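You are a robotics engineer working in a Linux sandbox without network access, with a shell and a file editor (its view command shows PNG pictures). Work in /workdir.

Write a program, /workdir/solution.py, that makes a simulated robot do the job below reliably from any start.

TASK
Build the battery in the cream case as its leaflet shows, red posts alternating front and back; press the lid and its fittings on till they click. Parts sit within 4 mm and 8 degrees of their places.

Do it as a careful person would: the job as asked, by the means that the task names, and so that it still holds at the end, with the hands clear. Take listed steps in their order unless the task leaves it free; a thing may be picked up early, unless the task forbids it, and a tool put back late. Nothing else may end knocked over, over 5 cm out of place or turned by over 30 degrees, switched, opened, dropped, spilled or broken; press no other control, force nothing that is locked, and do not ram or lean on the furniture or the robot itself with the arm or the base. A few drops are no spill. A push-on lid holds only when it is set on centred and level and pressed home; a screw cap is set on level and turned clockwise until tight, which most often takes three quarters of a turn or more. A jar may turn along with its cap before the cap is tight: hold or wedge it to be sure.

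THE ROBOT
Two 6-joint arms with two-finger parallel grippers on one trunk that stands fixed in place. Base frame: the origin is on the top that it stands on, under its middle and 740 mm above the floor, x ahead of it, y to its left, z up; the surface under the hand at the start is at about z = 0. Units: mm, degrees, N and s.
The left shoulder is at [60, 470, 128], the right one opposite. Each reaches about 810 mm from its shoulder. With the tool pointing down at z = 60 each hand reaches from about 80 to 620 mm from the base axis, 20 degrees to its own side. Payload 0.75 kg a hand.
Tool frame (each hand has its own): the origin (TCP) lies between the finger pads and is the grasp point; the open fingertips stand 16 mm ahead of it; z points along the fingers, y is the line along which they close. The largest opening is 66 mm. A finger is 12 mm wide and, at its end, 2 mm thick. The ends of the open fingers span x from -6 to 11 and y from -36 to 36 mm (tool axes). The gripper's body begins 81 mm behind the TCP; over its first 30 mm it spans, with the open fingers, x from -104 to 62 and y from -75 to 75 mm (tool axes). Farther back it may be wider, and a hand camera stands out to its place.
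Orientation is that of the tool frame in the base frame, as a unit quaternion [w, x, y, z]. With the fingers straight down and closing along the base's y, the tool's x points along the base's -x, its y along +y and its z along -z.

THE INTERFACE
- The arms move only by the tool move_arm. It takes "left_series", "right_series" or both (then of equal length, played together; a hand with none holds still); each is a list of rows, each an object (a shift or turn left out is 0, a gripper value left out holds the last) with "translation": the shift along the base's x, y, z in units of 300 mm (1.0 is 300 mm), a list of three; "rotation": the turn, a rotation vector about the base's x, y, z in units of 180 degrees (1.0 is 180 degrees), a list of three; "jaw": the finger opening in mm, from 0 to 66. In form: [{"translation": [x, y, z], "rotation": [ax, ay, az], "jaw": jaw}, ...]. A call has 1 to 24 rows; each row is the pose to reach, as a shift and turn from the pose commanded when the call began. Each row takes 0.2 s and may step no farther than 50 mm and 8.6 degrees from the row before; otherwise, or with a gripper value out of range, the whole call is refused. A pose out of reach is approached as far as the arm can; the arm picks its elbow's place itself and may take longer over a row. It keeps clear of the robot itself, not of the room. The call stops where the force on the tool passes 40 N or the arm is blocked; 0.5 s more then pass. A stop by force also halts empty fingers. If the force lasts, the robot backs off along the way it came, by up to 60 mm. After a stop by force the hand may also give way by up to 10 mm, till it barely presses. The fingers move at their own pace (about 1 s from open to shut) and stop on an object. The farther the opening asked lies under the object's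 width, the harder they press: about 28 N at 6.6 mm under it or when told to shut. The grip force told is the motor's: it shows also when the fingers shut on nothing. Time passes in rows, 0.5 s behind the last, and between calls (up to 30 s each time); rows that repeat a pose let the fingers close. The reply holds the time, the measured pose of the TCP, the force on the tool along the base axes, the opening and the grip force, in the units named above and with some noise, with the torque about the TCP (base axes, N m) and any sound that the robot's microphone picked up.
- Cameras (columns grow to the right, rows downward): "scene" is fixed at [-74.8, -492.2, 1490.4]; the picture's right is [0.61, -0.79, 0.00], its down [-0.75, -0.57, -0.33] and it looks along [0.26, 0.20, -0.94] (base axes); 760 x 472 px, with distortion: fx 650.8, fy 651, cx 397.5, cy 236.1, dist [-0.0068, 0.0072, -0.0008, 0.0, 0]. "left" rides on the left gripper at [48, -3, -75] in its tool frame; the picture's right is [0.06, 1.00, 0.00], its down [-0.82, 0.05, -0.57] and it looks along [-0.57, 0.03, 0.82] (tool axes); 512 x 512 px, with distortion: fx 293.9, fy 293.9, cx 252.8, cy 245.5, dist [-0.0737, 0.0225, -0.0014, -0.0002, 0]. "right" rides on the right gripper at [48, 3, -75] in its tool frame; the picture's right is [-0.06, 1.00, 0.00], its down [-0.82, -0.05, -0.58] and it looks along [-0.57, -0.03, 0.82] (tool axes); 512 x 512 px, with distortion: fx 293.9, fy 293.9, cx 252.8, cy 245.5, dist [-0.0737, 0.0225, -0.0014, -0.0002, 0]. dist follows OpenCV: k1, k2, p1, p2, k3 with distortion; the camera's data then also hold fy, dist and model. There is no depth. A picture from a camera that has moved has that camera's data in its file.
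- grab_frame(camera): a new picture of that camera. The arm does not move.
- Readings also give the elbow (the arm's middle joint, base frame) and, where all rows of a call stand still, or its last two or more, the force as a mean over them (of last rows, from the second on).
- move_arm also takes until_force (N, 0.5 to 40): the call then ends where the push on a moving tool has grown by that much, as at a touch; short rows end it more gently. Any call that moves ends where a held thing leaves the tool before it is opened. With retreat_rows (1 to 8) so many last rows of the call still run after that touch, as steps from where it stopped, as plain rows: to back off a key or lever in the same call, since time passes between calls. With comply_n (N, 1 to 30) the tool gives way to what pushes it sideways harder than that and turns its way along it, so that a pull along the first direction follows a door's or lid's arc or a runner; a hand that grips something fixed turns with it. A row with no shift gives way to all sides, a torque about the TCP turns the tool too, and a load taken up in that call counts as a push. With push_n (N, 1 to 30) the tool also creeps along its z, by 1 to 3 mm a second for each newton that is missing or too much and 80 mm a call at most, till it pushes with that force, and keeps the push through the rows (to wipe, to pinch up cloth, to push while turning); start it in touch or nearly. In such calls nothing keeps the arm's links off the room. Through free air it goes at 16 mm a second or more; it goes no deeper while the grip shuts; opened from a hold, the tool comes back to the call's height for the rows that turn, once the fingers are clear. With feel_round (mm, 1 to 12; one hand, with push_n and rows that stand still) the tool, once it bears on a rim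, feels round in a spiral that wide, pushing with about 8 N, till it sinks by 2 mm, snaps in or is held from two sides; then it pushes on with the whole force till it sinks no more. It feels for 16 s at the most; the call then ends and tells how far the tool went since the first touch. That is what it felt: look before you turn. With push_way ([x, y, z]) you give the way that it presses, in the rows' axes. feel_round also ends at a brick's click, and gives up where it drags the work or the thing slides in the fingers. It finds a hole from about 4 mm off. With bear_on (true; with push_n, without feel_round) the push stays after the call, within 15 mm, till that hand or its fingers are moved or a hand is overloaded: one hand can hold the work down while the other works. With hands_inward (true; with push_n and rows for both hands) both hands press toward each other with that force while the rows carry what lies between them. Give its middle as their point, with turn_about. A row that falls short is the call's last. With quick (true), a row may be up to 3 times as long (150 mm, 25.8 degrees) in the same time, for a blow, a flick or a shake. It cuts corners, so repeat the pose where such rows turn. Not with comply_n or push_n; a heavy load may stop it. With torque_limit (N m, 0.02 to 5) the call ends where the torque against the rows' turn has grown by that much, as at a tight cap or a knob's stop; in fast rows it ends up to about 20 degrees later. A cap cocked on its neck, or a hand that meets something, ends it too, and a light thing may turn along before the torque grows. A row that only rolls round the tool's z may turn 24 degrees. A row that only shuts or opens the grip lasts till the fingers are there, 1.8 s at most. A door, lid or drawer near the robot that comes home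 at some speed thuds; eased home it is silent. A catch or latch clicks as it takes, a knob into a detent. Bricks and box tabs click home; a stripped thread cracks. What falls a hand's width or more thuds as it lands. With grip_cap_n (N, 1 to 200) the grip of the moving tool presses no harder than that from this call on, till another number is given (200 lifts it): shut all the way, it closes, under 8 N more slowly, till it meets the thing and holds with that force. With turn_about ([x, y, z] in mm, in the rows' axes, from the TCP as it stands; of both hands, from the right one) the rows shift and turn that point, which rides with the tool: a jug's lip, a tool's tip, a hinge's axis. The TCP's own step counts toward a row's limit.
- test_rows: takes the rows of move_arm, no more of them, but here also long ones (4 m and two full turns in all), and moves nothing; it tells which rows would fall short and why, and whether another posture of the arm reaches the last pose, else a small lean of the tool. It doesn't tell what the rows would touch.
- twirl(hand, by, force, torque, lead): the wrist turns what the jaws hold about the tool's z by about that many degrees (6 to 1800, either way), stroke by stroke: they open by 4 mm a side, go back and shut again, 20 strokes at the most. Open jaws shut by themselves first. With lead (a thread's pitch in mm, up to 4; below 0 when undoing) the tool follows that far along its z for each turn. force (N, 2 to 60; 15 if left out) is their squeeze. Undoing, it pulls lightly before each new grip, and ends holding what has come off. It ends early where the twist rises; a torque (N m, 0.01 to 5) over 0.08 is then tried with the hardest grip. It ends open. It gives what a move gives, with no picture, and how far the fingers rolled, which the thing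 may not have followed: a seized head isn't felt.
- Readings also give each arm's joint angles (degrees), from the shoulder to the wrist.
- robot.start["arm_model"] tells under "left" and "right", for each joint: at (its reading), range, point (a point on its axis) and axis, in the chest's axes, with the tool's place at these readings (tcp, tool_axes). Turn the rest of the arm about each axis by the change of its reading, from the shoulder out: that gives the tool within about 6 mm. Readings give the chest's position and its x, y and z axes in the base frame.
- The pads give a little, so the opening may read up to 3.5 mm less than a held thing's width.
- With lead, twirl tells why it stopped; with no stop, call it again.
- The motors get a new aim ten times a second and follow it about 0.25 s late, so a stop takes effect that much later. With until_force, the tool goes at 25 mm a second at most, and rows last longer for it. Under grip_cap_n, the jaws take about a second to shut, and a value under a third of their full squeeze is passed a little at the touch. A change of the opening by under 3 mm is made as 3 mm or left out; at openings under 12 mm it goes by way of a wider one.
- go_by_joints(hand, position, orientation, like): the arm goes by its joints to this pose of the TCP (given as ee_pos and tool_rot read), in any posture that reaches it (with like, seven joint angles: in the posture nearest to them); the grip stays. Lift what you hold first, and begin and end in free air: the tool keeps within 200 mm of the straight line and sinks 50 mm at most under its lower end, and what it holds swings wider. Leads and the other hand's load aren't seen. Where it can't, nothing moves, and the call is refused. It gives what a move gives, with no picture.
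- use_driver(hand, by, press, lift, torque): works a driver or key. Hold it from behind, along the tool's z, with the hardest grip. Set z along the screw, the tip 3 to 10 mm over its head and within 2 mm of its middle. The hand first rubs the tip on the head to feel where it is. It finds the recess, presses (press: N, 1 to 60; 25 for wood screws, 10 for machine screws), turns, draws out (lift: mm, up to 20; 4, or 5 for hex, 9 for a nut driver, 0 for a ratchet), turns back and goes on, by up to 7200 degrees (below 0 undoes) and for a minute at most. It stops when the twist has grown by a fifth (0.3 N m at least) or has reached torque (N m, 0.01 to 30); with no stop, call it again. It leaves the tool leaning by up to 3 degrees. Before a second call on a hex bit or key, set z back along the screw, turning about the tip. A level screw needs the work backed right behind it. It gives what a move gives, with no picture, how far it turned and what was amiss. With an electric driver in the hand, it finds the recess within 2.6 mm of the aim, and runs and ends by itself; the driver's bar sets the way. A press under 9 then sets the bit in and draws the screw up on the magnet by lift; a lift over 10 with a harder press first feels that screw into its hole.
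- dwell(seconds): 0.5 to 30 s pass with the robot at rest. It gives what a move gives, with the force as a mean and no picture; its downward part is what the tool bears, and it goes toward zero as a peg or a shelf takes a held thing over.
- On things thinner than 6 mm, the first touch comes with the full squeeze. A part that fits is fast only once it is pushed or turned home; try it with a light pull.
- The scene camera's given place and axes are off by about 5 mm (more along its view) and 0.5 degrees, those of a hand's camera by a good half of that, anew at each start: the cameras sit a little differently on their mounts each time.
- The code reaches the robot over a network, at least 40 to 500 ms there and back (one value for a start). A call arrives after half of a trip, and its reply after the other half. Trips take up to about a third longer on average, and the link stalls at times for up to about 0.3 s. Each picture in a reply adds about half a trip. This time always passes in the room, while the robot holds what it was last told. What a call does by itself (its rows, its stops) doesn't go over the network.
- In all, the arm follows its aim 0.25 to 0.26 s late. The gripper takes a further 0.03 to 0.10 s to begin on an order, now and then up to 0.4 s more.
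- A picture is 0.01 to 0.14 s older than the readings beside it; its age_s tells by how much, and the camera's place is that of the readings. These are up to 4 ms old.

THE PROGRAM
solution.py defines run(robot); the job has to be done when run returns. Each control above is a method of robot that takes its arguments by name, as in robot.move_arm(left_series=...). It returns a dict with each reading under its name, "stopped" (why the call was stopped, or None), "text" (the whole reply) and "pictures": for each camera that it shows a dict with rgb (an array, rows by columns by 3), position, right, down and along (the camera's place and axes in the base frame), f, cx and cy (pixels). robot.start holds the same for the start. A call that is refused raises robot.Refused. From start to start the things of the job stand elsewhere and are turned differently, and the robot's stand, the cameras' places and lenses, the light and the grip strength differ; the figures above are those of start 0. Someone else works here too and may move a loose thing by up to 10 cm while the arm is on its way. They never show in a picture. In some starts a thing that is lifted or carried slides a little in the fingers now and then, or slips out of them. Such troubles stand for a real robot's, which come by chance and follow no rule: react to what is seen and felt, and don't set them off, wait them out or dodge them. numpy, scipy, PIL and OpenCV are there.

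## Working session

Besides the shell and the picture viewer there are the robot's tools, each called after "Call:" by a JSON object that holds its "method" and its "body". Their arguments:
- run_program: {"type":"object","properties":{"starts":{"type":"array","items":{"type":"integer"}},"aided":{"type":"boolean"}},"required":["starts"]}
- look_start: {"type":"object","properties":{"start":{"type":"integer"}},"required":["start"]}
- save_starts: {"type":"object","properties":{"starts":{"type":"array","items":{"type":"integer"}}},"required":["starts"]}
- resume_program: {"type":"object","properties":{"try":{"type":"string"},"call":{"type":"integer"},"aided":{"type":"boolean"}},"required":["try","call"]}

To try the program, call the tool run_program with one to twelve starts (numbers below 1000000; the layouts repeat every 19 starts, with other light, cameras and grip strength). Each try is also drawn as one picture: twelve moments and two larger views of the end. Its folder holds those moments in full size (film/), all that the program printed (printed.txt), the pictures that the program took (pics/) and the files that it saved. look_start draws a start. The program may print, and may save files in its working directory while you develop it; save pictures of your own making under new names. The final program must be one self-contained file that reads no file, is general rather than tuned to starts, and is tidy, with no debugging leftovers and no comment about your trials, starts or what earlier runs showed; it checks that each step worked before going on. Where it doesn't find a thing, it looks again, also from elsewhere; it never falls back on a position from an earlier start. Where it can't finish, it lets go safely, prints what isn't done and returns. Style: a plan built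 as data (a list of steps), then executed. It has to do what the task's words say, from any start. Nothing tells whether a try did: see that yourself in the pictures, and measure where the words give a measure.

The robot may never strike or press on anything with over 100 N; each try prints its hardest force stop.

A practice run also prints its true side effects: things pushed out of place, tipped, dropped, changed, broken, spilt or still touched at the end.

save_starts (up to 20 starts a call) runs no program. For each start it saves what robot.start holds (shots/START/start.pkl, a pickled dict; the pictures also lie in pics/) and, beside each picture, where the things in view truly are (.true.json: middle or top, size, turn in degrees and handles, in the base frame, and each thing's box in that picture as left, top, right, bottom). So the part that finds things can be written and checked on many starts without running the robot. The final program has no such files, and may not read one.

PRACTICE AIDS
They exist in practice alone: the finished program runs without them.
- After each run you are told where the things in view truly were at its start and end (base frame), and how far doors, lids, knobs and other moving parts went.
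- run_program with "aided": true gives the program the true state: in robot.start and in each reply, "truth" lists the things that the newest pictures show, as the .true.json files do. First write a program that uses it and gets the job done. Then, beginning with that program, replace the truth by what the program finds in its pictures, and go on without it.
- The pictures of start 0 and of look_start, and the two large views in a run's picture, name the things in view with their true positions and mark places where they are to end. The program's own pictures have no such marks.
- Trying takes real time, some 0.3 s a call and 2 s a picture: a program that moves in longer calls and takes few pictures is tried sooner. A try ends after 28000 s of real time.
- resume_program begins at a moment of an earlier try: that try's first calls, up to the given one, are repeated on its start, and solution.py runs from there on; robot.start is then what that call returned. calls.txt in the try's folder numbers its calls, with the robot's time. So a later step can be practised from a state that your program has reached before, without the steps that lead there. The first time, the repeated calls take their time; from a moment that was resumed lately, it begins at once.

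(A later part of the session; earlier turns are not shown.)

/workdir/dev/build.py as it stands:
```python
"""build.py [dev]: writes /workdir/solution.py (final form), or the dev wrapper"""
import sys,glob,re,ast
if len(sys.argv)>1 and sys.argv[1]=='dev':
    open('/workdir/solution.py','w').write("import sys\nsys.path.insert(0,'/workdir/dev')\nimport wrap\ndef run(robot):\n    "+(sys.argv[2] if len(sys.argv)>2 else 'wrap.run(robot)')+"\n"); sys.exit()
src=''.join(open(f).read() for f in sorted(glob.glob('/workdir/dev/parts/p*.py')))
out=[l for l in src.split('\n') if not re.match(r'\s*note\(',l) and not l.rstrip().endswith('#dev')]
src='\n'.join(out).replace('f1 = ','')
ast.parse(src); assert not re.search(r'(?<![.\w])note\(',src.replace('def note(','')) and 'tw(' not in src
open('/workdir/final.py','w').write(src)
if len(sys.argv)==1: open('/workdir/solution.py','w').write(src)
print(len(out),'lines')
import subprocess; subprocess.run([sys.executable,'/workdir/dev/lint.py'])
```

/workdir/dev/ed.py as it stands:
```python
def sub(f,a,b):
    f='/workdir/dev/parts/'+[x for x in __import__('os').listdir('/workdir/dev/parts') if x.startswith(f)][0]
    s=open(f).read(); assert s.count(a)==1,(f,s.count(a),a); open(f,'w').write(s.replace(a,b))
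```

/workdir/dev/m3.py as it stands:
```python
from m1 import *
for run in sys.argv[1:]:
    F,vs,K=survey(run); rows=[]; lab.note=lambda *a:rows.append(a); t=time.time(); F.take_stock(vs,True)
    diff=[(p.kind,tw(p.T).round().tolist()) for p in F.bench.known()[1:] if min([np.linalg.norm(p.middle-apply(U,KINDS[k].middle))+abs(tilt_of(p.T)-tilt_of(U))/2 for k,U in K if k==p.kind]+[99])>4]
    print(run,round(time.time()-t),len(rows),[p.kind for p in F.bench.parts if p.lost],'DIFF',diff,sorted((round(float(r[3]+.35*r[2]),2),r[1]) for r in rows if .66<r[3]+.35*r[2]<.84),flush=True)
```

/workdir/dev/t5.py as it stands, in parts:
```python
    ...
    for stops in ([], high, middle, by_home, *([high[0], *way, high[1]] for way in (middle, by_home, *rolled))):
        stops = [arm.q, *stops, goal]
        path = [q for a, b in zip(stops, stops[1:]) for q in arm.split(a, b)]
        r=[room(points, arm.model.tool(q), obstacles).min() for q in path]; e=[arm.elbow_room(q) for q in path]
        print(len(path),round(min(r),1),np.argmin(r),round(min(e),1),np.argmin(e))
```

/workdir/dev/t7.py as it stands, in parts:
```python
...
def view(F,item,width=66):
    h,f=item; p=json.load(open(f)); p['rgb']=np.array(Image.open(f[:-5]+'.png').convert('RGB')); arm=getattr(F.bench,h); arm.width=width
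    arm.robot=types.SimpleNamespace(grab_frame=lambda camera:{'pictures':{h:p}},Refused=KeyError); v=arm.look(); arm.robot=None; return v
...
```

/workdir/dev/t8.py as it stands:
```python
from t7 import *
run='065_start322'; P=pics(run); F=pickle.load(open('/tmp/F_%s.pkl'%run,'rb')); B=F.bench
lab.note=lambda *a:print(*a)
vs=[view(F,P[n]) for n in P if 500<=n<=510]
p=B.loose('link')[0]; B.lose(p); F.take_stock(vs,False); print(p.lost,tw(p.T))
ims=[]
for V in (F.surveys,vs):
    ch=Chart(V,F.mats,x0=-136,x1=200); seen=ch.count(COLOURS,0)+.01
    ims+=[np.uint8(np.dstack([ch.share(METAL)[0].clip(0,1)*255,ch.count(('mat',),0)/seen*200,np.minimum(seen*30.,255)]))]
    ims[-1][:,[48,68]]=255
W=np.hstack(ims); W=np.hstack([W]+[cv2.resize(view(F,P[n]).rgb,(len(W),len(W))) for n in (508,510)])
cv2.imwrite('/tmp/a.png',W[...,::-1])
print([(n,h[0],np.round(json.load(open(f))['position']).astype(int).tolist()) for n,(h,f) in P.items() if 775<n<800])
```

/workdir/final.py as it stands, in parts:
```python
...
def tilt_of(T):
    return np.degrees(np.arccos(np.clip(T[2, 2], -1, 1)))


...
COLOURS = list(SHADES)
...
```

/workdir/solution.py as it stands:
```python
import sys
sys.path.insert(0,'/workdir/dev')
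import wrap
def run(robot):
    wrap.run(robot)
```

```bash
cd /workdir/dev; cat > e115.py <<'E'
from ed import sub
sub('p6a',"""            window = blocks[top:top + high, left:left + wide]
            for layer, votes in enumerate(self.votes if wide else ()):
                pixels = view.pixels(window + (0, 0, (layer + .5) * self.LAYER)).clip(-500, 1000).astype(np.float32)
                seen = cv2.remap(view.labels, cv2.resize(pixels, None, fx=4, fy=4), None, cv2.INTER_NEAREST, borderValue=len(COLOURS))
                votes[4 * top:4 * (top + high), 4 * left:4 * (left + wide)] += one_hot.take(seen, 0)
""","""            window, cells = blocks[top:top + high, left:left + wide], np.s_[4 * top:4 * (top + high), 4 * left:4 * (left + wide)]
            hidden = behind_mast(view.T[:2, 3], self.floor[cells][..., :2])
            for layer, votes in enumerate(self.votes if wide else ()):
                pixels = view.pixels(window + (0, 0, (layer + .5) * self.LAYER)).clip(-500, 1000).astype(np.float32)
                seen = cv2.remap(view.labels, cv2.resize(pixels, None, fx=4, fy=4), None, cv2.INTER_NEAREST, borderValue=len(COLOURS))
                seen[hidden] = len(COLOURS)
                votes[cells] += one_hot.take(seen, 0)
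""")
sub('p6a','''class Chart:
''','''def behind_mast(eye, points):
    """Which of these points of the plan the robot's mast hides from an eye."""
    rays = points - eye
    nearest = (-rays @ eye / ((rays ** 2).sum(-1) + 1)).clip(0, 1)
    return np.linalg.norm(eye + nearest[..., None] * rays, axis=-1) < 52


class Chart:
''')
sub('p8',"""        free &= (x > np.where((y < -70) & (y > -400), -46, -10)) & (np.hypot(x, y) > 72)
""","""        free &= x > np.where(y > -400, -46, -10)
""")
sub('p8',"""                merit = likeness + .35 * filled
""","""                merit, doubt = likeness + .35 * filled, .08 * (fallen or tilt_of(T) > 45)
""")
sub('p8',"if merit - .08 * fallen > .84","if merit - doubt > .84")
sub('p8',"yield merit - .08 * fallen, name, T","yield merit - doubt, name, T")
E
python3 e115.py; python3 build.py; sed -i 's/^lab.note=lambda \*a:print(\*a)/lab.note=lambda *a:print(*a); B.own=False/' t8.py; (time python3 t8.py) 2>&1 | cut -c1-220 | tail -70; cat m1.py | head -30
```

```text
unused local plan_tow step
2483 lines
   find link 0.62 0.59 [ -19.19 -304.79    0.14   -0.04   -0.05  104.74]
   find link 0.62 0.59 [ -19.19 -304.79    0.14   -0.04   -0.05  104.74]
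   find link 0.58 0.59 [ -19.2  -304.78    0.13   -0.04   -0.05  104.74]
   find link 0.38 0.39 [ 100.44 -561.6     8.51   85.4    33.84   33.81]
   find link 0.37 0.0 [333.42  12.22   0.     0.     0.    72.4 ]
   find link 0.37 0.0 [361.87 -11.67   0.     0.     0.    45.79]
   find link 0.31 0.1 [418.96  13.5   -0.07   0.     0.01  17.12]
   find link 0.4 0.04 [403.54  19.87  -0.07   0.03  -0.01 129.09]
   find link 0.61 0.59 [ -19.19 -304.79    0.14   -0.04   -0.05  104.76]
   find link 0.34 0.0 [331.28   2.28   0.     0.     0.    92.28]
   find link 0.55 0.55 [ -19.31 -304.84   -0.01   -0.03   -0.02  105.06]
   find link 0.33 0.0 [343.62 -11.95   0.     0.     0.   148.49]
   find link 0.28 0.17 [391.61  43.83   8.45  82.37  42.95  42.94]
   find link 0.32 0.17 [424.69  15.23   8.44  87.84  23.06  23.05]
   find link 0.3 0.5 [ 144.48 -519.37    8.45   85.31   34.42   34.34]
   find link 0.33 0.06 [421.16   8.52  -0.02  -0.01   0.   125.49]
   find link 0.29 0.16 [391.2   42.58   8.48  89.85   6.35   6.33]
   find link 0.28 0.0 [347.28 -12.77   0.     0.     0.     3.73]
   find link 0.62 0.59 [ -19.2  -304.79    0.13   -0.04   -0.05  104.72]
   find link 0.34 0.14 [395.97  22.39   8.46  39.64 102.65 102.66]
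   find link 0.36 0.0 [332.69  13.05   0.     0.     0.    66.69]
   find link 0.27 0.1 [399.76  25.76  -0.08  -0.02   0.01 111.73]
   find link 0.53 0.44 [ -14.28 -305.63    8.49   59.26   83.07   82.99]
   find link 0.56 0.31 [ -13.3  -304.04    8.5    75.79  -57.88  -57.92]
   find link 0.49 0.13 [ 104.54 -561.78    8.5    88.32   20.32   20.32]
   find link 0.49 0.38 [ 146.34 -522.78    8.53   80.74   47.27   47.22]
   find link 0.53 0.44 [ -22.39 -304.06    8.46   65.47   74.94   74.85]
   find link 0.48 0.24 [ 114.56 -576.05    8.51   40.79 -101.66 -101.69]
   find link 0.46 0.44 [ 152.83 -539.22    8.39   41.21 -101.33 -101.31]
   find link 0.57 0.41 [  -2.87 -302.46    8.5    71.98  -64.88  -64.85]
   find link 0.49 0.49 [ -22.57 -300.23    8.46   63.82   77.21   77.16]
   find link 0.41 0.0 [ 369.1  -118.9     8.5    73.5    62.26   62.26]
   find link 0.52 0.44 [ -14.27 -305.64    8.49   59.25   83.07   82.99]
   find link 0.48 0.29 [ 111.27 -578.77    8.49   40.03 -102.27 -102.34]
   find link 0.38 0.0 [ 380.01 -116.48    8.5    64.51  -76.24  -76.24]
   find link 0.32 0.17 [401.37  34.58   8.53  84.33 -37.14 -37.16]
   find link 0.43 0.51 [ 144.58 -519.27    8.5    85.3    34.45   34.36]
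   find link 0.34 0.0 [326.45  -4.33   8.5   68.86  69.93  69.93]
   find link 0.36 0.0 [327.09  13.2    8.5   80.49  47.82  47.82]
   find link 0.43 0.39 [ 144.91 -532.86    8.39   85.2    34.39   34.4 ]
   find link 0.36 0.03 [395.32  14.59   8.44  41.57 101.02 101.02]
   find link 0.28 0.03 [411.06  -0.45   8.42  33.53 107.5  107.51]
   find link 0.47 0.17 [ 109.51 -557.79    8.5    88.15   21.39   21.39]
   find link 0.41 0.36 [ 161.47 -513.72    8.48   55.6   -87.2   -87.24]
   find link 0.39 0.0 [ 360.97  -19.18    8.5    41.41 -101.15 -101.15]
   find link 0.45 0.34 [ 128.61 -562.58    8.43   40.76 -101.65 -101.72]
False [ -19.19 -304.79    0.14   -0.04   -0.05  104.74]
[(780, 'r', [236, -79, 185]), (785, 'r', [334, -203, 285]), (787, 'r', [290, -244, 298]), (789, 'r', [237, -294, 306]), (791, 'r', [165, -246, 305]), (793, 'r', [199, -177, 296]), (795, 'r', [226, -123, 287]), (797, 'r',

real	0m13.871s
user	0m13.742s
sys	0m0.400s
"""replays the first survey of runs; lists candidates with joint and per-view scores"""
from show import *
import lab
def survey(run):
    n,F=pickle.load(open('../runs/%s/ck00.pkl'%run,'rb')); V=views(run)
    last=[int(l.split()[0]) for l in open('../runs/%s/notes.txt'%run) if ' label ' in l][0]
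    vs=[v for n,v in V.items() if 4<n<=last]
    for v in vs:
        m=(F.bench.left if v.hand=='left' else F.bench.right).model
        v.q=backward(v.hand,camera_pose(v.picture)@inv(m.mount)); v.T=m.tool(v.q)@m.eye
    K=[(p.kind,p.T) for p in F.bench.parts[1:] if p.T is not None]
    for p in F.bench.parts[1:]: p.T,p.lost=None,True
    return F,vs,K
if __name__=='__main__':
    fit0=lab.Bench.fit; out=[]
    for run in sys.argv[1:]:
        F,vs,K=survey(run); K.append(('red cap',place(462.7,41.5))); rows=[]; S={}
        def fit(self,part,T,views,mm,good=.5):
            f=fit0(self,part,T,views,mm,good); o=self.neighbours(f.T,views,part)
            g=[refine([v],part.shape,f.T,spread(1.5,.01),o,widths=(2,1.5,1)) for v in views]
            S[round(f.score,2),f.count]=(sum(x.score*x.count for x in g)/max(sum(x.count for x in g),1),f.T); return f
        def note(*a):
            if a[0]=='   find':
                _,kind,merit,score,count,_=a; own,T=S[score,count]; m=KINDS[kind].middle
                d=min([np.linalg.norm(apply(T,m)-apply(U,m))+abs(tilt_of(T)-tilt_of(U))/2 for k,U in K if k==kind]+[99])
                rows.append((run[-2:],kind,merit,score,round(own,2),count,round(tilt_of(T)),round(d),F.bench.is_taken(kind,T)))
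        lab.Bench.fit=fit; lab.note=note; t=time.time(); F.take_stock(vs,True); print(run,round(time.time()-t),len(rows),[p.kind for p in F.bench.parts if p.lost]); out+=rows
    pickle.dump(out,open('/tmp/m1_%s.pkl'%sys.argv[1],'wb'))
```

```bash
cd /workdir/dev; sed -i 's/F,vs,K=survey(run); rows=\[\]; lab.note/F,vs,K=survey(run); F.bench.own=False; F.surveys=[]; rows=[]; lab.note/' m3.py; R=$(ls ../runs | grep -E '^06[01]_start[0-9]+$'); echo $R; (timeout 170 python3 m3.py $(echo $R | tr ' ' '\n' | awk 'NR%2==1' | head -6) > /tmp/m3a.txt 2>&1 &) ; timeout 170 python3 m3.py $(echo $R | tr ' ' '\n' | awk 'NR%2==0' | head -5) 2>&1 | cut -c1-260; sed -i 's/^        stops = \[arm.q, \*stops, goal\]/        path = arm.route(*stops, goal); d=np.degrees(abs(np.diff([arm.q]+path,axis=0)).max(0))/; /path = \[q for a, b in zip(stops/d; s/np.argmin(e))$/np.argmin(e),d)/' t5.py; python3 t5.py; cut -c1-260 /tmp/m3a.txt
```

```text
060_start186 060_start189 060_start190 060_start191 060_start192 060_start193 060_start205 060_start212 060_start224 060_start243 061_start191 061_start194 061_start195 061_start196 061_start197 061_start198 061_start199 061_start200 061_start201 061_start202
060_start189 23 26 [] DIFF [] []
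060_start191 15 20 [] DIFF [] []
060_start193 18 19 [] DIFF [] [(0.84, 'pack')]
060_start212 19 23 [] DIFF [] []
060_start243 34 37 [] DIFF [] [(0.8, 'pack')]
060_start193 -590.0
[ 213.93 -400.49   -0.29]
[  58.42 -268.1   311.83]
q [ 88.92 -12.34 107.61   1.97 107.99  -1.22] 10.756659143628326
goal [  1.44 -21.45 121.76   3.    89.44  -0.24] 56.16630234531408 20.0 home [ 13.64 -14.99  98.33   2.61  96.3   -2.87]
13 20.0 0 5.5 0 [6.73 2.99 3.38 0.08 1.43 0.08]
18 20.0 0 5.6 7 [6.75 3.3  5.9  0.08 6.   0.08]
16 20.0 0 5.5 0 [6.25 3.5  5.93 0.08 1.46 0.98]
17 20.0 0 5.6 3 [6.27 2.23 5.86 0.1  1.71 0.98]
21 20.0 0 5.6 5 [6.28 3.54 5.9  0.08 6.   0.98]
21 20.0 0 5.5 3 [6.28 2.25 5.9  0.12 6.   0.98]
19 20.0 0 5.6 8 [6.75 3.3  5.9  0.08 6.   0.95]
19 20.0 0 5.6 7 [6.75 3.3  5.9  0.08 6.   1.04]
19 20.0 0 5.5 10 [6.62 4.87 5.9  0.13 6.   0.13]
060_start212 -588.8889117725194
[ 214.43 -400.9     0.02]
[  59.73 -267.19  312.73]
q [ 88.98 -12.4  107.61   1.96 107.99  -1.23] 9.42118646219194
goal [  1.76 -21.48 121.76   2.97  89.44   0.17] 54.194207042137805 20.0 home [ 13.96 -14.99  98.31   2.58  96.3   -2.5 ]
13 20.0 0 5.6 6 [6.71 3.56 3.95 0.08 1.43 0.11]
18 20.0 0 5.6 10 [6.73 3.58 5.91 0.08 6.   0.11]
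16 20.0 0 5.5 9 [6.23 3.51 5.93 0.08 1.46 1.4 ]
17 20.0 0 5.6 0 [6.25 1.93 5.86 0.1  1.72 1.4 ]
21 20.0 0 5.5 13 [6.25 3.55 5.91 0.08 6.   1.4 ]
21 20.0 0 5.5 5 [6.26 2.26 5.91 0.13 6.   1.4 ]
19 20.0 0 5.6 11 [6.73 3.58 5.91 0.08 6.   1.38]
19 20.0 0 5.6 10 [6.73 3.58 5.91 0.08 6.   1.48]
19 20.0 0 5.7 12 [6.71 5.73 5.91 0.13 6.   0.18]
060_start186 35 37 [] DIFF [] [(0.82, 'pack')]
060_start190 16 20 [] DIFF [] [(0.73, 'link')]
060_start192 15 20 [] DIFF [] []
060_start205 33 37 [] DIFF [] [(0.82, 'pack')]
```

```bash
cd /workdir/dev; cut -c1-200 /tmp/m3a.txt; pkill -f m3.py; python3 build.py && cp ../solution.py solution_066.py && cp -r parts parts_v66
```

```text
060_start186 35 37 [] DIFF [] [(0.82, 'pack')]
060_start190 16 20 [] DIFF [] [(0.73, 'link')]
060_start192 15 20 [] DIFF [] []
060_start205 33 37 [] DIFF [] [(0.82, 'pack')]
unused local plan_tow step
2483 lines
```

Call:
{"method": "run_program", "body": {"starts": [400,401,402,403,404,405,406,407,408,409]}}

```text
start 400: the program ran to its end; ended at 1255 s after 950 calls; force stops 0; side effects: none; picture: runs/067_start400/film.png
truly, at the start (base frame, mm): empty battery case middle [303.0, -93.0, 46.0], turned -88.0 degrees; plate pack middle [269.0, 170.0, 60.0], turned -87.0 degrees; plate pack middle [477.0, 60.0, 52.0], turned 176.0 degrees; plate pack middle [131.0, -44.0, 52.0], turned -66.0 degrees; plate pack middle [194.0, 285.0, 52.0], turned 21.0 degrees; plate pack middle [98.0, 188.0, 52.0], turned -84.0 degrees; plate pack middle [66.0, 80.0, 52.0], turned -119.0 degrees; cell link middle [406.0, -257.0, 5.0], turned 60.0 degrees; cell link middle [539.0, -408.0, 5.0], turned 94.0 degrees; cell link middle [235.0, -404.0, 5.0], turned 83.0 degrees; cell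 link middle [338.0, -435.0, 5.0], turned 134.0 degrees; cell link middle [333.0, -356.0, 5.0], turned -28.0 degrees; terminal pillar middle [54.0, -198.0, 20.0], turned -62.0 degrees; terminal pillar middle [281.0, -514.0, 20.0], turned -72.0 degrees; blue battery lid middle [435.0, -103.0, 20.0], turned -82.0 degrees; yellow vent strip middle [20.0, -282.0, 10.0], turned -38.0 degrees
truly, at the end (base frame, mm): empty battery case middle [304.0, -91.0, 46.0], turned -88.0 degrees; plate pack middle [301.0, -22.0, 57.0], turned -88.0 degrees; plate pack middle [307.0, -161.0, 57.0], turned 92.0 degrees; blue battery lid middle [304.0, -91.0, 108.0], turned -88.0 degrees; yellow vent strip middle [315.0, -133.0, 129.0], turned 92.0 degrees; yellow vent strip middle [311.0, -49.0, 129.0], turned -87.0 degrees; green charge eye middle [279.0, -106.0, 127.0], turned -39.0 degrees; red post cap middle [279.0, -22.0, 127.0], turned 136.0 degrees; black post cap middle [285.0, -162.0, 127.0], turned -120.0 degrees; refilled battery middle [298.0, 480.0, 58.0], turned -90.0 degrees; red terminal boot middle [343.0, 350.0, 15.0], turned -90.0 degrees; brass thumb nut middle [284.0, 350.0, 6.0], turned -90.0 degrees; black terminal boot middle [343.0, 294.0, 15.0], turned -90.0 degrees; terminal spacer middle [230.0, 350.0, 5.0], turned -90.0 degrees; brass thumb nut middle [284.0, 294.0, 6.0], turned -90.0 degrees; white vent filter middle [403.0, 322.0, 9.0], turned -90.0 degrees
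Setback with the vent strip at the + end: the strip is not where it was.
The battery is built.

start 401: the program ran to its end; ended at 1780 s after 1067 calls; force stops 0; side effects: none; picture: runs/067_start401/film.png
truly, at the start (base frame, mm): empty battery case middle [274.0, -79.0, 46.0], turned 137.0 degrees; plate pack middle [132.0, 77.0, 52.0], turned 140.0 degrees; plate pack middle [272.0, 255.0, 52.0], turned 140.0 degrees; plate pack middle [54.0, 158.0, 52.0], turned -177.0 degrees; plate pack middle [467.0, 61.0, 52.0], turned -29.0 degrees; plate pack middle [481.0, 201.0, 52.0], turned 144.0 degrees; plate pack middle [371.0, 60.0, 60.0], turned -90.0 degrees; cell link middle [372.0, -487.0, 5.0], turned -91.0 degrees; cell link middle [298.0, -352.0, 5.0], turned 45.0 degrees; cell link middle [466.0, -336.0, 5.0], turned 139.0 degrees; cell link middle [367.0, -302.0, 5.0], turned -3.0 degrees; cell link middle [169.0, -278.0, 5.0], turned -91.0 degrees; terminal pillar middle [253.0, -292.0, 20.0], turned -137.0 degrees; terminal pillar middle [369.0, -248.0, 20.0], turned 94.0 degrees; blue battery lid middle [445.0, -119.0, 20.0], turned -90.0 degrees; yellow vent strip middle [303.0, -226.0, 10.0], turned -172.0 degrees
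truly, at the end (base frame, mm): empty battery case middle [185.0, -84.0, 46.0], turned 138.0 degrees; terminal pillar middle [253.0, -113.0, 113.0], turned 92.0 degrees; terminal pillar middle [147.0, -20.0, 113.0], turned -157.0 degrees; blue battery lid middle [185.0, -84.0, 108.0], turned 138.0 degrees; yellow vent strip middle [148.0, -63.0, 129.0], turned 139.0 degrees; yellow vent strip middle [210.0, -119.0, 129.0], turned 139.0 degrees; green charge eye middle [192.0, -56.0, 127.0], turned 132.0 degrees; red post cap middle [144.0, -136.0, 12.0], turned -1.0 degrees; black post cap middle [307.0, -477.0, 12.0], turned 91.0 degrees; refilled battery middle [298.0, 480.0, 58.0], turned -90.0 degrees; red terminal boot middle [343.0, 350.0, 15.0], turned -90.0 degrees; brass thumb nut middle [284.0, 350.0, 6.0], turned -90.0 degrees; black terminal boot middle [343.0, 294.0, 15.0], turned -90.0 degrees; terminal spacer middle [230.0, 350.0, 5.0], turned -90.0 degrees; brass thumb nut middle [283.0, 302.0, 6.0], turned -89.0 degrees; white vent filter middle [403.0, 322.0, 9.0], turned -90.0 degrees
Setback with the red cap: no red cap can be gripped where it lies.
Setback with the red cap: no red cap can be gripped where it lies.
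Setback with the red cap: no red cap can be gripped where it lies.
Stopped: no red cap can be gripped where it lies. Not done: red cap, black cap.

start 402: the program ran to its end; ended at 1447 s after 1149 calls; force stops 0; side effects: none; picture: runs/067_start402/film.png
truly, at the start (base frame, mm): empty battery case middle [275.0, -93.0, 46.0], turned -93.0 degrees; plate pack middle [432.0, 69.0, 52.0], turned 17.0 degrees; plate pack middle [430.0, 235.0, 52.0], turned -12.0 degrees; plate pack middle [184.0, -23.0, 52.0], turned 164.0 degrees; plate pack middle [547.0, 139.0, 52.0], turned 82.0 degrees; plate pack middle [326.0, 130.0, 60.0], turned -89.0 degrees; plate pack middle [360.0, -49.0, 52.0], turned 179.0 degrees; cell link middle [64.0, -68.0, 5.0], turned -59.0 degrees; cell link middle [316.0, -238.0, 5.0], turned 172.0 degrees; cell link middle [130.0, -254.0, 5.0], turned -152.0 degrees; cell link middle [75.0, -341.0, 5.0], turned -97.0 degrees; cell link middle [352.0, -297.0, 5.0], turned -95.0 degrees; terminal pillar middle [358.0, -501.0, 20.0], turned 63.0 degrees; terminal pillar middle [251.0, -357.0, 20.0], turned 167.0 degrees; blue battery lid middle [433.0, -110.0, 20.0], turned -90.0 degrees; yellow vent strip middle [464.0, -412.0, 10.0], turned -28.0 degrees
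truly, at the end (base frame, mm): empty battery case middle [275.0, -90.0, 46.0], turned -94.0 degrees; plate pack middle [272.0, -133.0, 57.0], turned -93.0 degrees; plate pack middle [277.0, -49.0, 57.0], turned 86.0 degrees; plate pack middle [280.0, -20.0, 57.0], turned -93.0 degrees; plate pack middle [270.0, -161.0, 57.0], turned 86.0 degrees; plate pack middle [275.0, -104.0, 57.0], turned 87.0 degrees; plate pack middle [277.0, -76.0, 57.0], turned -94.0 degrees; cell link middle [252.0, -117.0, 98.0], turned 86.0 degrees; cell link middle [256.0, -61.0, 98.0], turned -93.0 degrees; blue battery lid middle [275.0, -90.0, 108.0], turned -94.0 degrees; yellow vent strip middle [287.0, -49.0, 129.0], turned -93.0 degrees; yellow vent strip middle [282.0, -132.0, 129.0], turned -94.0 degrees; green charge eye middle [249.0, -102.0, 127.0], turned 133.0 degrees; red post cap middle [258.0, -19.0, 127.0], turned -38.0 degrees; black post cap middle [249.0, -158.0, 127.0], turned 12.0 degrees; refilled battery middle [298.0, 480.0, 58.0], turned -90.0 degrees
Setback with the pack in cell 6: no pack can be gripped where it lies.
Setback with the link from cell 1 to 2: the link is not where it was.
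The battery is built.

start 403: the program ran to its end; ended at 1408 s after 1069 calls; force stops 0; side effects: none; picture: runs/067_start403/film.png
truly, at the start (base frame, mm): empty battery case middle [241.0, -109.0, 46.0], turned 93.0 degrees; plate pack middle [240.0, 232.0, 52.0], turned -95.0 degrees; plate pack middle [180.0, 176.0, 56.0], turned 114.0 degrees; plate pack middle [464.0, 109.0, 52.0], turned -5.0 degrees; plate pack middle [509.0, 209.0, 52.0], turned 59.0 degrees; plate pack middle [154.0, 29.0, 52.0], turned -44.0 degrees; plate pack middle [371.0, 60.0, 60.0], turned -90.0 degrees; cell link middle [125.0, -64.0, 5.0], turned 79.0 degrees; cell link middle [87.0, -160.0, 5.0], turned 63.0 degrees; cell link middle [393.0, -543.0, 5.0], turned 119.0 degrees; cell link middle [333.0, -497.0, 5.0], turned -27.0 degrees; cell link middle [64.0, -345.0, 5.0], turned 42.0 degrees; terminal pillar middle [185.0, -369.0, 20.0], turned -127.0 degrees; terminal pillar middle [116.0, -360.0, 20.0], turned 177.0 degrees; blue battery lid middle [393.0, -108.0, 20.0], turned -63.0 degrees; yellow vent strip middle [318.0, -258.0, 10.0], turned 175.0 degrees
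truly, at the end (base frame, mm): empty battery case middle [242.0, -107.0, 46.0], turned 93.0 degrees; plate pack middle [242.0, -93.0, 57.0], turned -87.0 degrees; plate pack middle [239.0, -65.0, 57.0], turned 93.0 degrees; plate pack middle [238.0, -37.0, 57.0], turned -87.0 degrees; cell link middle [217.0, -52.0, 98.0], turned -87.0 degrees; blue battery lid middle [242.0, -107.0, 108.0], turned 93.0 degrees; yellow vent strip middle [235.0, -149.0, 129.0], turned 93.0 degrees; yellow vent strip middle [231.0, -65.0, 129.0], turned -87.0 degrees; green charge eye middle [267.0, -91.0, 127.0], turned -169.0 degrees; red post cap middle [268.0, -175.0, 127.0], turned -120.0 degrees; black post cap middle [260.0, -36.0, 127.0], turned 73.0 degrees; refilled battery middle [298.0, 480.0, 58.0], turned -90.0 degrees; red terminal boot middle [343.0, 350.0, 15.0], turned -90.0 degrees; black terminal boot middle [343.0, 294.0, 15.0], turned -90.0 degrees; brass thumb nut middle [284.0, 294.0, 6.0], turned -90.0 degrees; terminal spacer middle [230.0, 294.0, 5.0], turned -90.0 degrees
Setback with the link from cell 3 to 4: the link slipped out of the fingers.
Setback with the link from cell 3 to 4: the link is not where it was.
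The battery is built.

start 404: the program ran to its end; ended at 1243 s after 983 calls; force stops 0; side effects: none; picture: runs/067_start404/film.png
truly, at the start (base frame, mm): empty battery case middle [211.0, -153.0, 46.0], turned 172.0 degrees; plate pack middle [178.0, 197.0, 56.0], turned 92.0 degrees; plate pack middle [265.0, 122.0, 60.0], turned -90.0 degrees; plate pack middle [482.0, 125.0, 52.0], turned 150.0 degrees; plate pack middle [165.0, 119.0, 52.0], turned -152.0 degrees; plate pack middle [90.0, -47.0, 52.0], turned 4.0 degrees; plate pack middle [283.0, -24.0, 52.0], turned -159.0 degrees; cell link middle [418.0, -361.0, 5.0], turned 108.0 degrees; cell link middle [292.0, -323.0, 5.0], turned -134.0 degrees; cell link middle [121.0, -301.0, 5.0], turned 47.0 degrees; cell link middle [202.0, -302.0, 5.0], turned -174.0 degrees; cell link middle [180.0, -364.0, 5.0], turned 75.0 degrees; terminal pillar middle [362.0, -350.0, 20.0], turned 138.0 degrees; terminal pillar middle [415.0, -275.0, 20.0], turned 83.0 degrees; blue battery lid middle [382.0, -99.0, 20.0], turned -93.0 degrees; yellow vent strip middle [480.0, -258.0, 10.0], turned -89.0 degrees
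truly, at the end (base frame, mm): empty battery case middle [212.0, -152.0, 46.0], turned 172.0 degrees; plate pack middle [197.0, -150.0, 57.0], turned -8.0 degrees; plate pack middle [253.0, -157.0, 57.0], turned -8.0 degrees; plate pack middle [142.0, -142.0, 57.0], turned -8.0 degrees; plate pack middle [169.0, -146.0, 57.0], turned 172.0 degrees; plate pack middle [281.0, -161.0, 57.0], turned 172.0 degrees; plate pack middle [225.0, -154.0, 57.0], turned 173.0 degrees; cell link middle [264.0, -180.0, 98.0], turned 172.0 degrees; cell link middle [243.0, -133.0, 98.0], turned -8.0 degrees; blue battery lid middle [212.0, -152.0, 108.0], turned 172.0 degrees; yellow vent strip middle [169.0, -155.0, 129.0], turned 172.0 degrees; yellow vent strip middle [252.0, -167.0, 129.0], turned -8.0 degrees; green charge eye middle [201.0, -125.0, 128.0], turned -177.0 degrees; red post cap middle [284.0, -140.0, 127.0], turned 158.0 degrees; black post cap middle [145.0, -121.0, 127.0], turned -55.0 degrees; refilled battery middle [298.0, 480.0, 58.0], turned -90.0 degrees
Setback with the link from cell 5 to 6: the link slipped out of the fingers.
Setback with the link from cell 4 to 5: the link is not where it was.
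The battery is built.

start 405: the program ran to its end; ended at 1404 s after 1105 calls; force stops 0; side effects: none; picture: runs/067_start405/film.png
truly, at the start (base frame, mm): empty battery case middle [262.0, -135.0, 46.0], turned -92.0 degrees; plate pack middle [459.0, 145.0, 52.0], turned 10.0 degrees; plate pack middle [167.0, 89.0, 52.0], turned -35.0 degrees; plate pack middle [140.0, -181.0, 52.0], turned -164.0 degrees; plate pack middle [161.0, 242.0, 52.0], turned 59.0 degrees; plate pack middle [480.0, 51.0, 52.0], turned -162.0 degrees; plate pack middle [241.0, 13.0, 52.0], turned 97.0 degrees; cell link middle [385.0, -261.0, 5.0], turned 160.0 degrees; cell link middle [352.0, -324.0, 5.0], turned 16.0 degrees; cell link middle [58.0, -191.0, 5.0], turned -30.0 degrees; cell link middle [170.0, 7.0, 5.0], turned -100.0 degrees; cell link middle [206.0, -532.0, 5.0], turned -11.0 degrees; terminal pillar middle [228.0, -285.0, 20.0], turned 47.0 degrees; terminal pillar middle [185.0, -471.0, 20.0], turned -9.0 degrees; blue battery lid middle [460.0, -119.0, 20.0], turned -93.0 degrees; yellow vent strip middle [142.0, -60.0, 10.0], turned -21.0 degrees
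truly, at the end (base frame, mm): empty battery case middle [262.0, -134.0, 46.0], turned -92.0 degrees; plate pack middle [259.0, -204.0, 57.0], turned 87.0 degrees; plate pack middle [264.0, -91.0, 57.0], turned 87.0 degrees; plate pack middle [265.0, -63.0, 57.0], turned -92.0 degrees; plate pack middle [261.0, -148.0, 57.0], turned 87.0 degrees; plate pack middle [261.0, -175.0, 57.0], turned -93.0 degrees; plate pack middle [263.0, -119.0, 57.0], turned -92.0 degrees; cell link middle [283.0, -135.0, 98.0], turned -92.0 degrees; cell link middle [242.0, -103.0, 98.0], turned 88.0 degrees; cell link middle [282.0, -191.0, 98.0], turned 88.0 degrees; cell link middle [239.0, -161.0, 98.0], turned -93.0 degrees; terminal pillar middle [237.0, -203.0, 113.0], turned 14.0 degrees; terminal pillar middle [242.0, -63.0, 113.0], turned 138.0 degrees; blue battery lid middle [262.0, -134.0, 108.0], turned -92.0 degrees; yellow vent strip middle [269.0, -176.0, 129.0], turned -93.0 degrees; yellow vent strip middle [273.0, -92.0, 129.0], turned -92.0 degrees
Setback with the pack in cell 4: something is in the way of the pack.
Setback with the pack in cell 4: the pack slipped out of the fingers.
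Setback with the link from cell 1 to 2: the link slipped out of the fingers.
Setback with the link from cell 2 to 3: the link has fallen over.
The battery is built.

start 406: the program ran to its end; ended at 1225 s after 941 calls; force stops 0; side effects: none; picture: runs/067_start406/film.png
truly, at the start (base frame, mm): empty battery case middle [273.0, -110.0, 46.0], turned -90.0 degrees; plate pack middle [140.0, -15.0, 52.0], turned 67.0 degrees; plate pack middle [98.0, 78.0, 52.0], turned -103.0 degrees; plate pack middle [188.0, -236.0, 52.0], turned -109.0 degrees; plate pack middle [458.0, 180.0, 52.0], turned 26.0 degrees; plate pack middle [123.0, 247.0, 52.0], turned 125.0 degrees; plate pack middle [355.0, -111.0, 52.0], turned 175.0 degrees; cell link middle [25.0, -336.0, 5.0], turned 40.0 degrees; cell link middle [133.0, -81.0, 5.0], turned -150.0 degrees; cell link middle [487.0, -331.0, 5.0], turned 123.0 degrees; cell link middle [397.0, -423.0, 5.0], turned 168.0 degrees; cell link middle [345.0, -371.0, 5.0], turned -133.0 degrees; terminal pillar middle [306.0, -438.0, 20.0], turned -120.0 degrees; terminal pillar middle [293.0, -280.0, 20.0], turned -165.0 degrees; blue battery lid middle [447.0, -106.0, 20.0], turned -89.0 degrees; yellow vent strip middle [189.0, -119.0, 10.0], turned 101.0 degrees
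truly, at the end (base frame, mm): empty battery case middle [274.0, -109.0, 46.0], turned -89.0 degrees; plate pack middle [273.0, -95.0, 57.0], turned -89.0 degrees; plate pack middle [274.0, -67.0, 57.0], turned 91.0 degrees; plate pack middle [272.0, -40.0, 57.0], turned -90.0 degrees; plate pack middle [274.0, -179.0, 57.0], turned 91.0 degrees; plate pack middle [273.0, -123.0, 57.0], turned 90.0 degrees; plate pack middle [274.0, -151.0, 57.0], turned -90.0 degrees; cell link middle [296.0, -164.0, 98.0], turned -90.0 degrees; cell link middle [251.0, -82.0, 98.0], turned -89.0 degrees; terminal pillar middle [250.0, -40.0, 113.0], turned -150.0 degrees; blue battery lid middle [274.0, -109.0, 108.0], turned -90.0 degrees; yellow vent strip middle [282.0, -67.0, 129.0], turned 90.0 degrees; yellow vent strip middle [283.0, -151.0, 129.0], turned 90.0 degrees; red post cap middle [251.0, -39.0, 127.0], turned 57.0 degrees; black post cap middle [252.0, -179.0, 127.0], turned -119.0 degrees; refilled battery middle [298.0, 480.0, 58.0], turned -90.0 degrees
The battery is built.

start 407: the program ran to its end; ended at 1447 s after 920 calls; force stops 0; side effects: none; picture: runs/067_start407/film.png
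truly, at the start (base frame, mm): empty battery case middle [276.0, -132.0, 46.0], turned -92.0 degrees; plate pack middle [136.0, 219.0, 52.0], turned -20.0 degrees; plate pack middle [494.0, 175.0, 52.0], turned -24.0 degrees; plate pack middle [101.0, -78.0, 52.0], turned 19.0 degrees; plate pack middle [371.0, 184.0, 60.0], turned -90.0 degrees; plate pack middle [481.0, 80.0, 52.0], turned 170.0 degrees; plate pack middle [371.0, 60.0, 60.0], turned -90.0 degrees; cell link middle [381.0, -231.0, 5.0], turned 177.0 degrees; cell link middle [371.0, -402.0, 5.0], turned 113.0 degrees; cell link middle [489.0, -362.0, 5.0], turned -26.0 degrees; cell link middle [289.0, -481.0, 5.0], turned -88.0 degrees; cell link middle [189.0, -57.0, 5.0], turned -41.0 degrees; terminal pillar middle [242.0, 3.0, 20.0], turned -21.0 degrees; blue battery lid middle [456.0, -85.0, 20.0], turned -92.0 degrees; yellow vent strip middle [22.0, -269.0, 10.0], turned -159.0 degrees; yellow vent strip middle [301.0, -387.0, 10.0], turned -100.0 degrees
truly, at the end (base frame, mm): empty battery case middle [277.0, -130.0, 46.0], turned -91.0 degrees; plate pack middle [278.0, -88.0, 57.0], turned 89.0 degrees; plate pack middle [275.0, -199.0, 57.0], turned 89.0 degrees; plate pack middle [278.0, -60.0, 57.0], turned -91.0 degrees; plate pack middle [278.0, -115.0, 57.0], turned -91.0 degrees; cell link middle [256.0, -101.0, 98.0], turned 88.0 degrees; terminal pillar middle [253.0, -200.0, 113.0], turned 38.0 degrees; blue battery lid middle [277.0, -130.0, 108.0], turned -92.0 degrees; yellow vent strip middle [287.0, -89.0, 129.0], turned 89.0 degrees; yellow vent strip middle [285.0, -173.0, 129.0], turned 88.0 degrees; green charge eye middle [250.0, -144.0, 127.0], turned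 18.0 degrees; red post cap middle [257.0, -60.0, 127.0], turned 45.0 degrees; black post cap middle [253.0, -200.0, 127.0], turned -58.0 degrees; refilled battery middle [298.0, 480.0, 58.0], turned -90.0 degrees; red terminal boot middle [343.0, 350.0, 15.0], turned -90.0 degrees; brass thumb nut middle [284.0, 350.0, 6.0], turned -90.0 degrees
The battery is built.

start 408: the program ran to its end; ended at 1171 s after 892 calls; force stops 0; side effects: none; picture: runs/067_start408/film.png
truly, at the start (base frame, mm): empty battery case middle [273.0, -110.0, 46.0], turned -90.0 degrees; plate pack middle [106.0, 186.0, 52.0], turned -139.0 degrees; plate pack middle [181.0, 112.0, 56.0], turned 102.0 degrees; plate pack middle [232.0, 242.0, 52.0], turned -80.0 degrees; plate pack middle [396.0, 249.0, 56.0], turned -179.0 degrees; plate pack middle [453.0, 170.0, 52.0], turned -174.0 degrees; plate pack middle [175.0, -56.0, 52.0], turned -47.0 degrees; cell link middle [371.0, -309.0, 5.0], turned -118.0 degrees; cell link middle [259.0, -420.0, 5.0], turned -89.0 degrees; cell link middle [449.0, -393.0, 5.0], turned 8.0 degrees; cell link middle [175.0, -405.0, 5.0], turned 32.0 degrees; cell link middle [231.0, -516.0, 5.0], turned 41.0 degrees; terminal pillar middle [449.0, -327.0, 20.0], turned 87.0 degrees; terminal pillar middle [200.0, -351.0, 20.0], turned 155.0 degrees; blue battery lid middle [411.0, -115.0, 20.0], turned 85.0 degrees; yellow vent strip middle [283.0, -267.0, 10.0], turned -136.0 degrees
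truly, at the end (base frame, mm): empty battery case middle [274.0, -108.0, 46.0], turned -90.0 degrees; plate pack middle [275.0, -93.0, 57.0], turned -90.0 degrees; plate pack middle [275.0, -66.0, 57.0], turned 90.0 degrees; plate pack middle [274.0, -178.0, 57.0], turned 90.0 degrees; plate pack middle [274.0, -122.0, 57.0], turned 90.0 degrees; blue battery lid middle [274.0, -108.0, 108.0], turned -90.0 degrees; yellow vent strip middle [283.0, -150.0, 129.0], turned 90.0 degrees; yellow vent strip middle [283.0, -66.0, 129.0], turned -90.0 degrees; green charge eye middle [248.0, -122.0, 127.0], turned 55.0 degrees; red post cap middle [252.0, -38.0, 127.0], turned -12.0 degrees; black post cap middle [253.0, -178.0, 127.0], turned 19.0 degrees; refilled battery middle [298.0, 480.0, 58.0], turned -90.0 degrees; red terminal boot middle [343.0, 350.0, 15.0], turned -90.0 degrees; black terminal boot middle [343.0, 294.0, 15.0], turned -90.0 degrees; terminal spacer middle [230.0, 350.0, 5.0], turned -90.0 degrees; white vent filter middle [403.0, 322.0, 9.0], turned -90.0 degrees
Setback with the link from cell 4 to 5: the right arm cannot get down to the link.
The battery is built.

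start 409: the program ran to its end; ended at 1172 s after 914 calls; force stops 0; side effects: none; picture: runs/067_start409/film.png
truly, at the start (base frame, mm): empty battery case middle [273.0, -110.0, 46.0], turned -90.0 degrees; plate pack middle [164.0, 249.0, 52.0], turned -96.0 degrees; plate pack middle [113.0, 180.0, 52.0], turned -159.0 degrees; plate pack middle [118.0, -257.0, 52.0], turned 111.0 degrees; plate pack middle [423.0, 256.0, 52.0], turned 107.0 degrees; plate pack middle [168.0, -53.0, 52.0], turned -93.0 degrees; plate pack middle [520.0, 169.0, 52.0], turned -108.0 degrees; cell link middle [213.0, -239.0, 5.0], turned -17.0 degrees; cell link middle [336.0, -401.0, 5.0], turned -152.0 degrees; cell link middle [475.0, -392.0, 5.0], turned 168.0 degrees; cell link middle [251.0, -301.0, 5.0], turned -158.0 degrees; cell link middle [351.0, -136.0, 5.0], turned -151.0 degrees; terminal pillar middle [403.0, -383.0, 20.0], turned 82.0 degrees; terminal pillar middle [155.0, -194.0, 20.0], turned -65.0 degrees; blue battery lid middle [439.0, -96.0, 20.0], turned -92.0 degrees; yellow vent strip middle [431.0, -289.0, 10.0], turned 87.0 degrees
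truly, at the end (base frame, mm): empty battery case middle [273.0, -110.0, 46.0], turned -90.0 degrees; plate pack middle [273.0, -67.0, 57.0], turned 91.0 degrees; plate pack middle [273.0, -39.0, 57.0], turned -90.0 degrees; plate pack middle [273.0, -180.0, 57.0], turned 90.0 degrees; plate pack middle [272.0, -96.0, 57.0], turned -90.0 degrees; plate pack middle [273.0, -124.0, 57.0], turned 90.0 degrees; blue battery lid middle [273.0, -110.0, 109.0], turned -89.0 degrees; yellow vent strip middle [282.0, -152.0, 130.0], turned -89.0 degrees; yellow vent strip middle [281.0, -68.0, 130.0], turned -90.0 degrees; green charge eye middle [247.0, -124.0, 128.0], turned -88.0 degrees; red post cap middle [250.0, -40.0, 128.0], turned -19.0 degrees; black post cap middle [251.0, -180.0, 128.0], turned 141.0 degrees; refilled battery middle [298.0, 480.0, 58.0], turned -90.0 degrees; red terminal boot middle [343.0, 350.0, 15.0], turned -90.0 degrees; brass thumb nut middle [284.0, 350.0, 6.0], turned -90.0 degrees; black terminal boot middle [343.0, 294.0, 15.0], turned -90.0 degrees
The battery is built.
```

```bash
cd /workdir/dev; python3 chk.py 067; cat chk.py; ls ../runs/067_start401 | head
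```

```text
"""chk.py RUNNO: the open case before the lid, and the finished battery, from the hand camera"""
import glob,sys,json,numpy as np,cv2,os
C={0:(275,-175,134),1:(303,-92,-88),2:(274,-79,137),3:(274,-94,-93),4:(241,-109,93),5:(211,-153,172),6:(262,-135,-92),7:(273,-110,-90),8:(276,-132,-92),9:(273,-110,-90),10:(273,-110,-90),11:(295,-135,112),12:(263,-86,-87),15:(289,-246,-90),16:(267,-149,-88),17:(309,-229,-93),18:(312,-118,-94)}
for s in (13,14):
    T=json.load(open(glob.glob('/workdir/shots/%d/pics/*scene.true.json'%s)[0])); T=T if isinstance(T,list) else T.get('things')
    t=[t for t in T if 'case' in t['name']][0]; C[s]=(*(t.get('middle') or t.get('centre'))[:2],t.get('turn',t.get('yaw',t.get('turned'))))
def top(f,c,z):
    j=json.load(open(f[:-4]+'.json')); R=np.array([j['right'],j['down'],j['along']]); a=np.radians(c[2])
    x,y=np.meshgrid(np.arange(-115,115,.62),np.arange(65,-65,-.62)); P=np.stack([c[0]+x*np.cos(a)-y*np.sin(a),c[1]+x*np.sin(a)+y*np.cos(a),0*x+z],-1)
    Q=(P-j['position'])@R.T; uv=(Q[...,:2]/Q[...,2:]*j['f']+(j['cx'],j['cy'])).astype(np.float32)
    return uv,j
rows=[]
for r in sorted(glob.glob('/workdir/runs/%s_*'%sys.argv[1])):
    s=int(r.split('start')[1]); c=C[s%19]; F=sorted(glob.glob(r+'/pics/*right.png'),key=lambda f:int(os.path.basename(f).split('_')[0]))
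    blue=[]
    for f in F:
        im=cv2.imread(f,cv2.IMREAD_REDUCED_COLOR_8).astype(float); blue.append((im[...,0]>1.9*im[...,2]+10).mean())
    blue=np.array(blue); k=next(i for i in range(len(F)//2,len(F)) if (blue[i:i+4]>.1).all())
    def pick(idx,z):
        best=None
        for i in idx:
            uv,j=top(F[i],c,z); inner=uv[40:-40:10,45:-45:10]
            vis=((inner>0)&(inner<(512,300))).all(-1).mean()
            if j['position'][2]>215 and (best is None or vis>best[0]+.1): best=vis,i,uv
        im=cv2.remap(cv2.imread(F[best[1]]),best[2],None,cv2.INTER_CUBIC); im=np.clip(im*(200/max(np.percentile(im,98),1)),0,255).astype(np.uint8)
        cv2.putText(im,'%d %s'%(s,os.path.basename(F[best[1]])[:4]),(2,14),0,.5,(0,255,255),1); return im
    Z=[json.load(open(f[:-4]+'.json'))['position'] for f in F]
    g=next(i for i in range(k,len(F)) if Z[i][2]<150); low=max(i for i in range(g) if Z[i][2]>300)-1
    rows.append(np.hstack([pick([low+1],98),pick([len(F)-1,len(F)-2],120)]))
if len(rows)%2: rows.append(0*rows[0])
cv2.imwrite('/tmp/a.png',np.vstack([np.hstack(rows[i:i+2]) for i in range(0,len(rows),2)]))
calls.txt
film
film.png
pics
printed.txt
solution.py
Traceback (most recent call last):
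  File "/workdir/dev/chk.py", line 18, in <module>
    blue=np.array(blue); k=next(i for i in range(len(F)//2,len(F)) if (blue[i:i+4]>.1).all())
                           ~~~~^^^^^^^^^^^^^^^^^^^^^^^^^^^^^^^^^^^^^^^^^^^^^^^^^^^^^^^^^^^^^^
StopIteration
```

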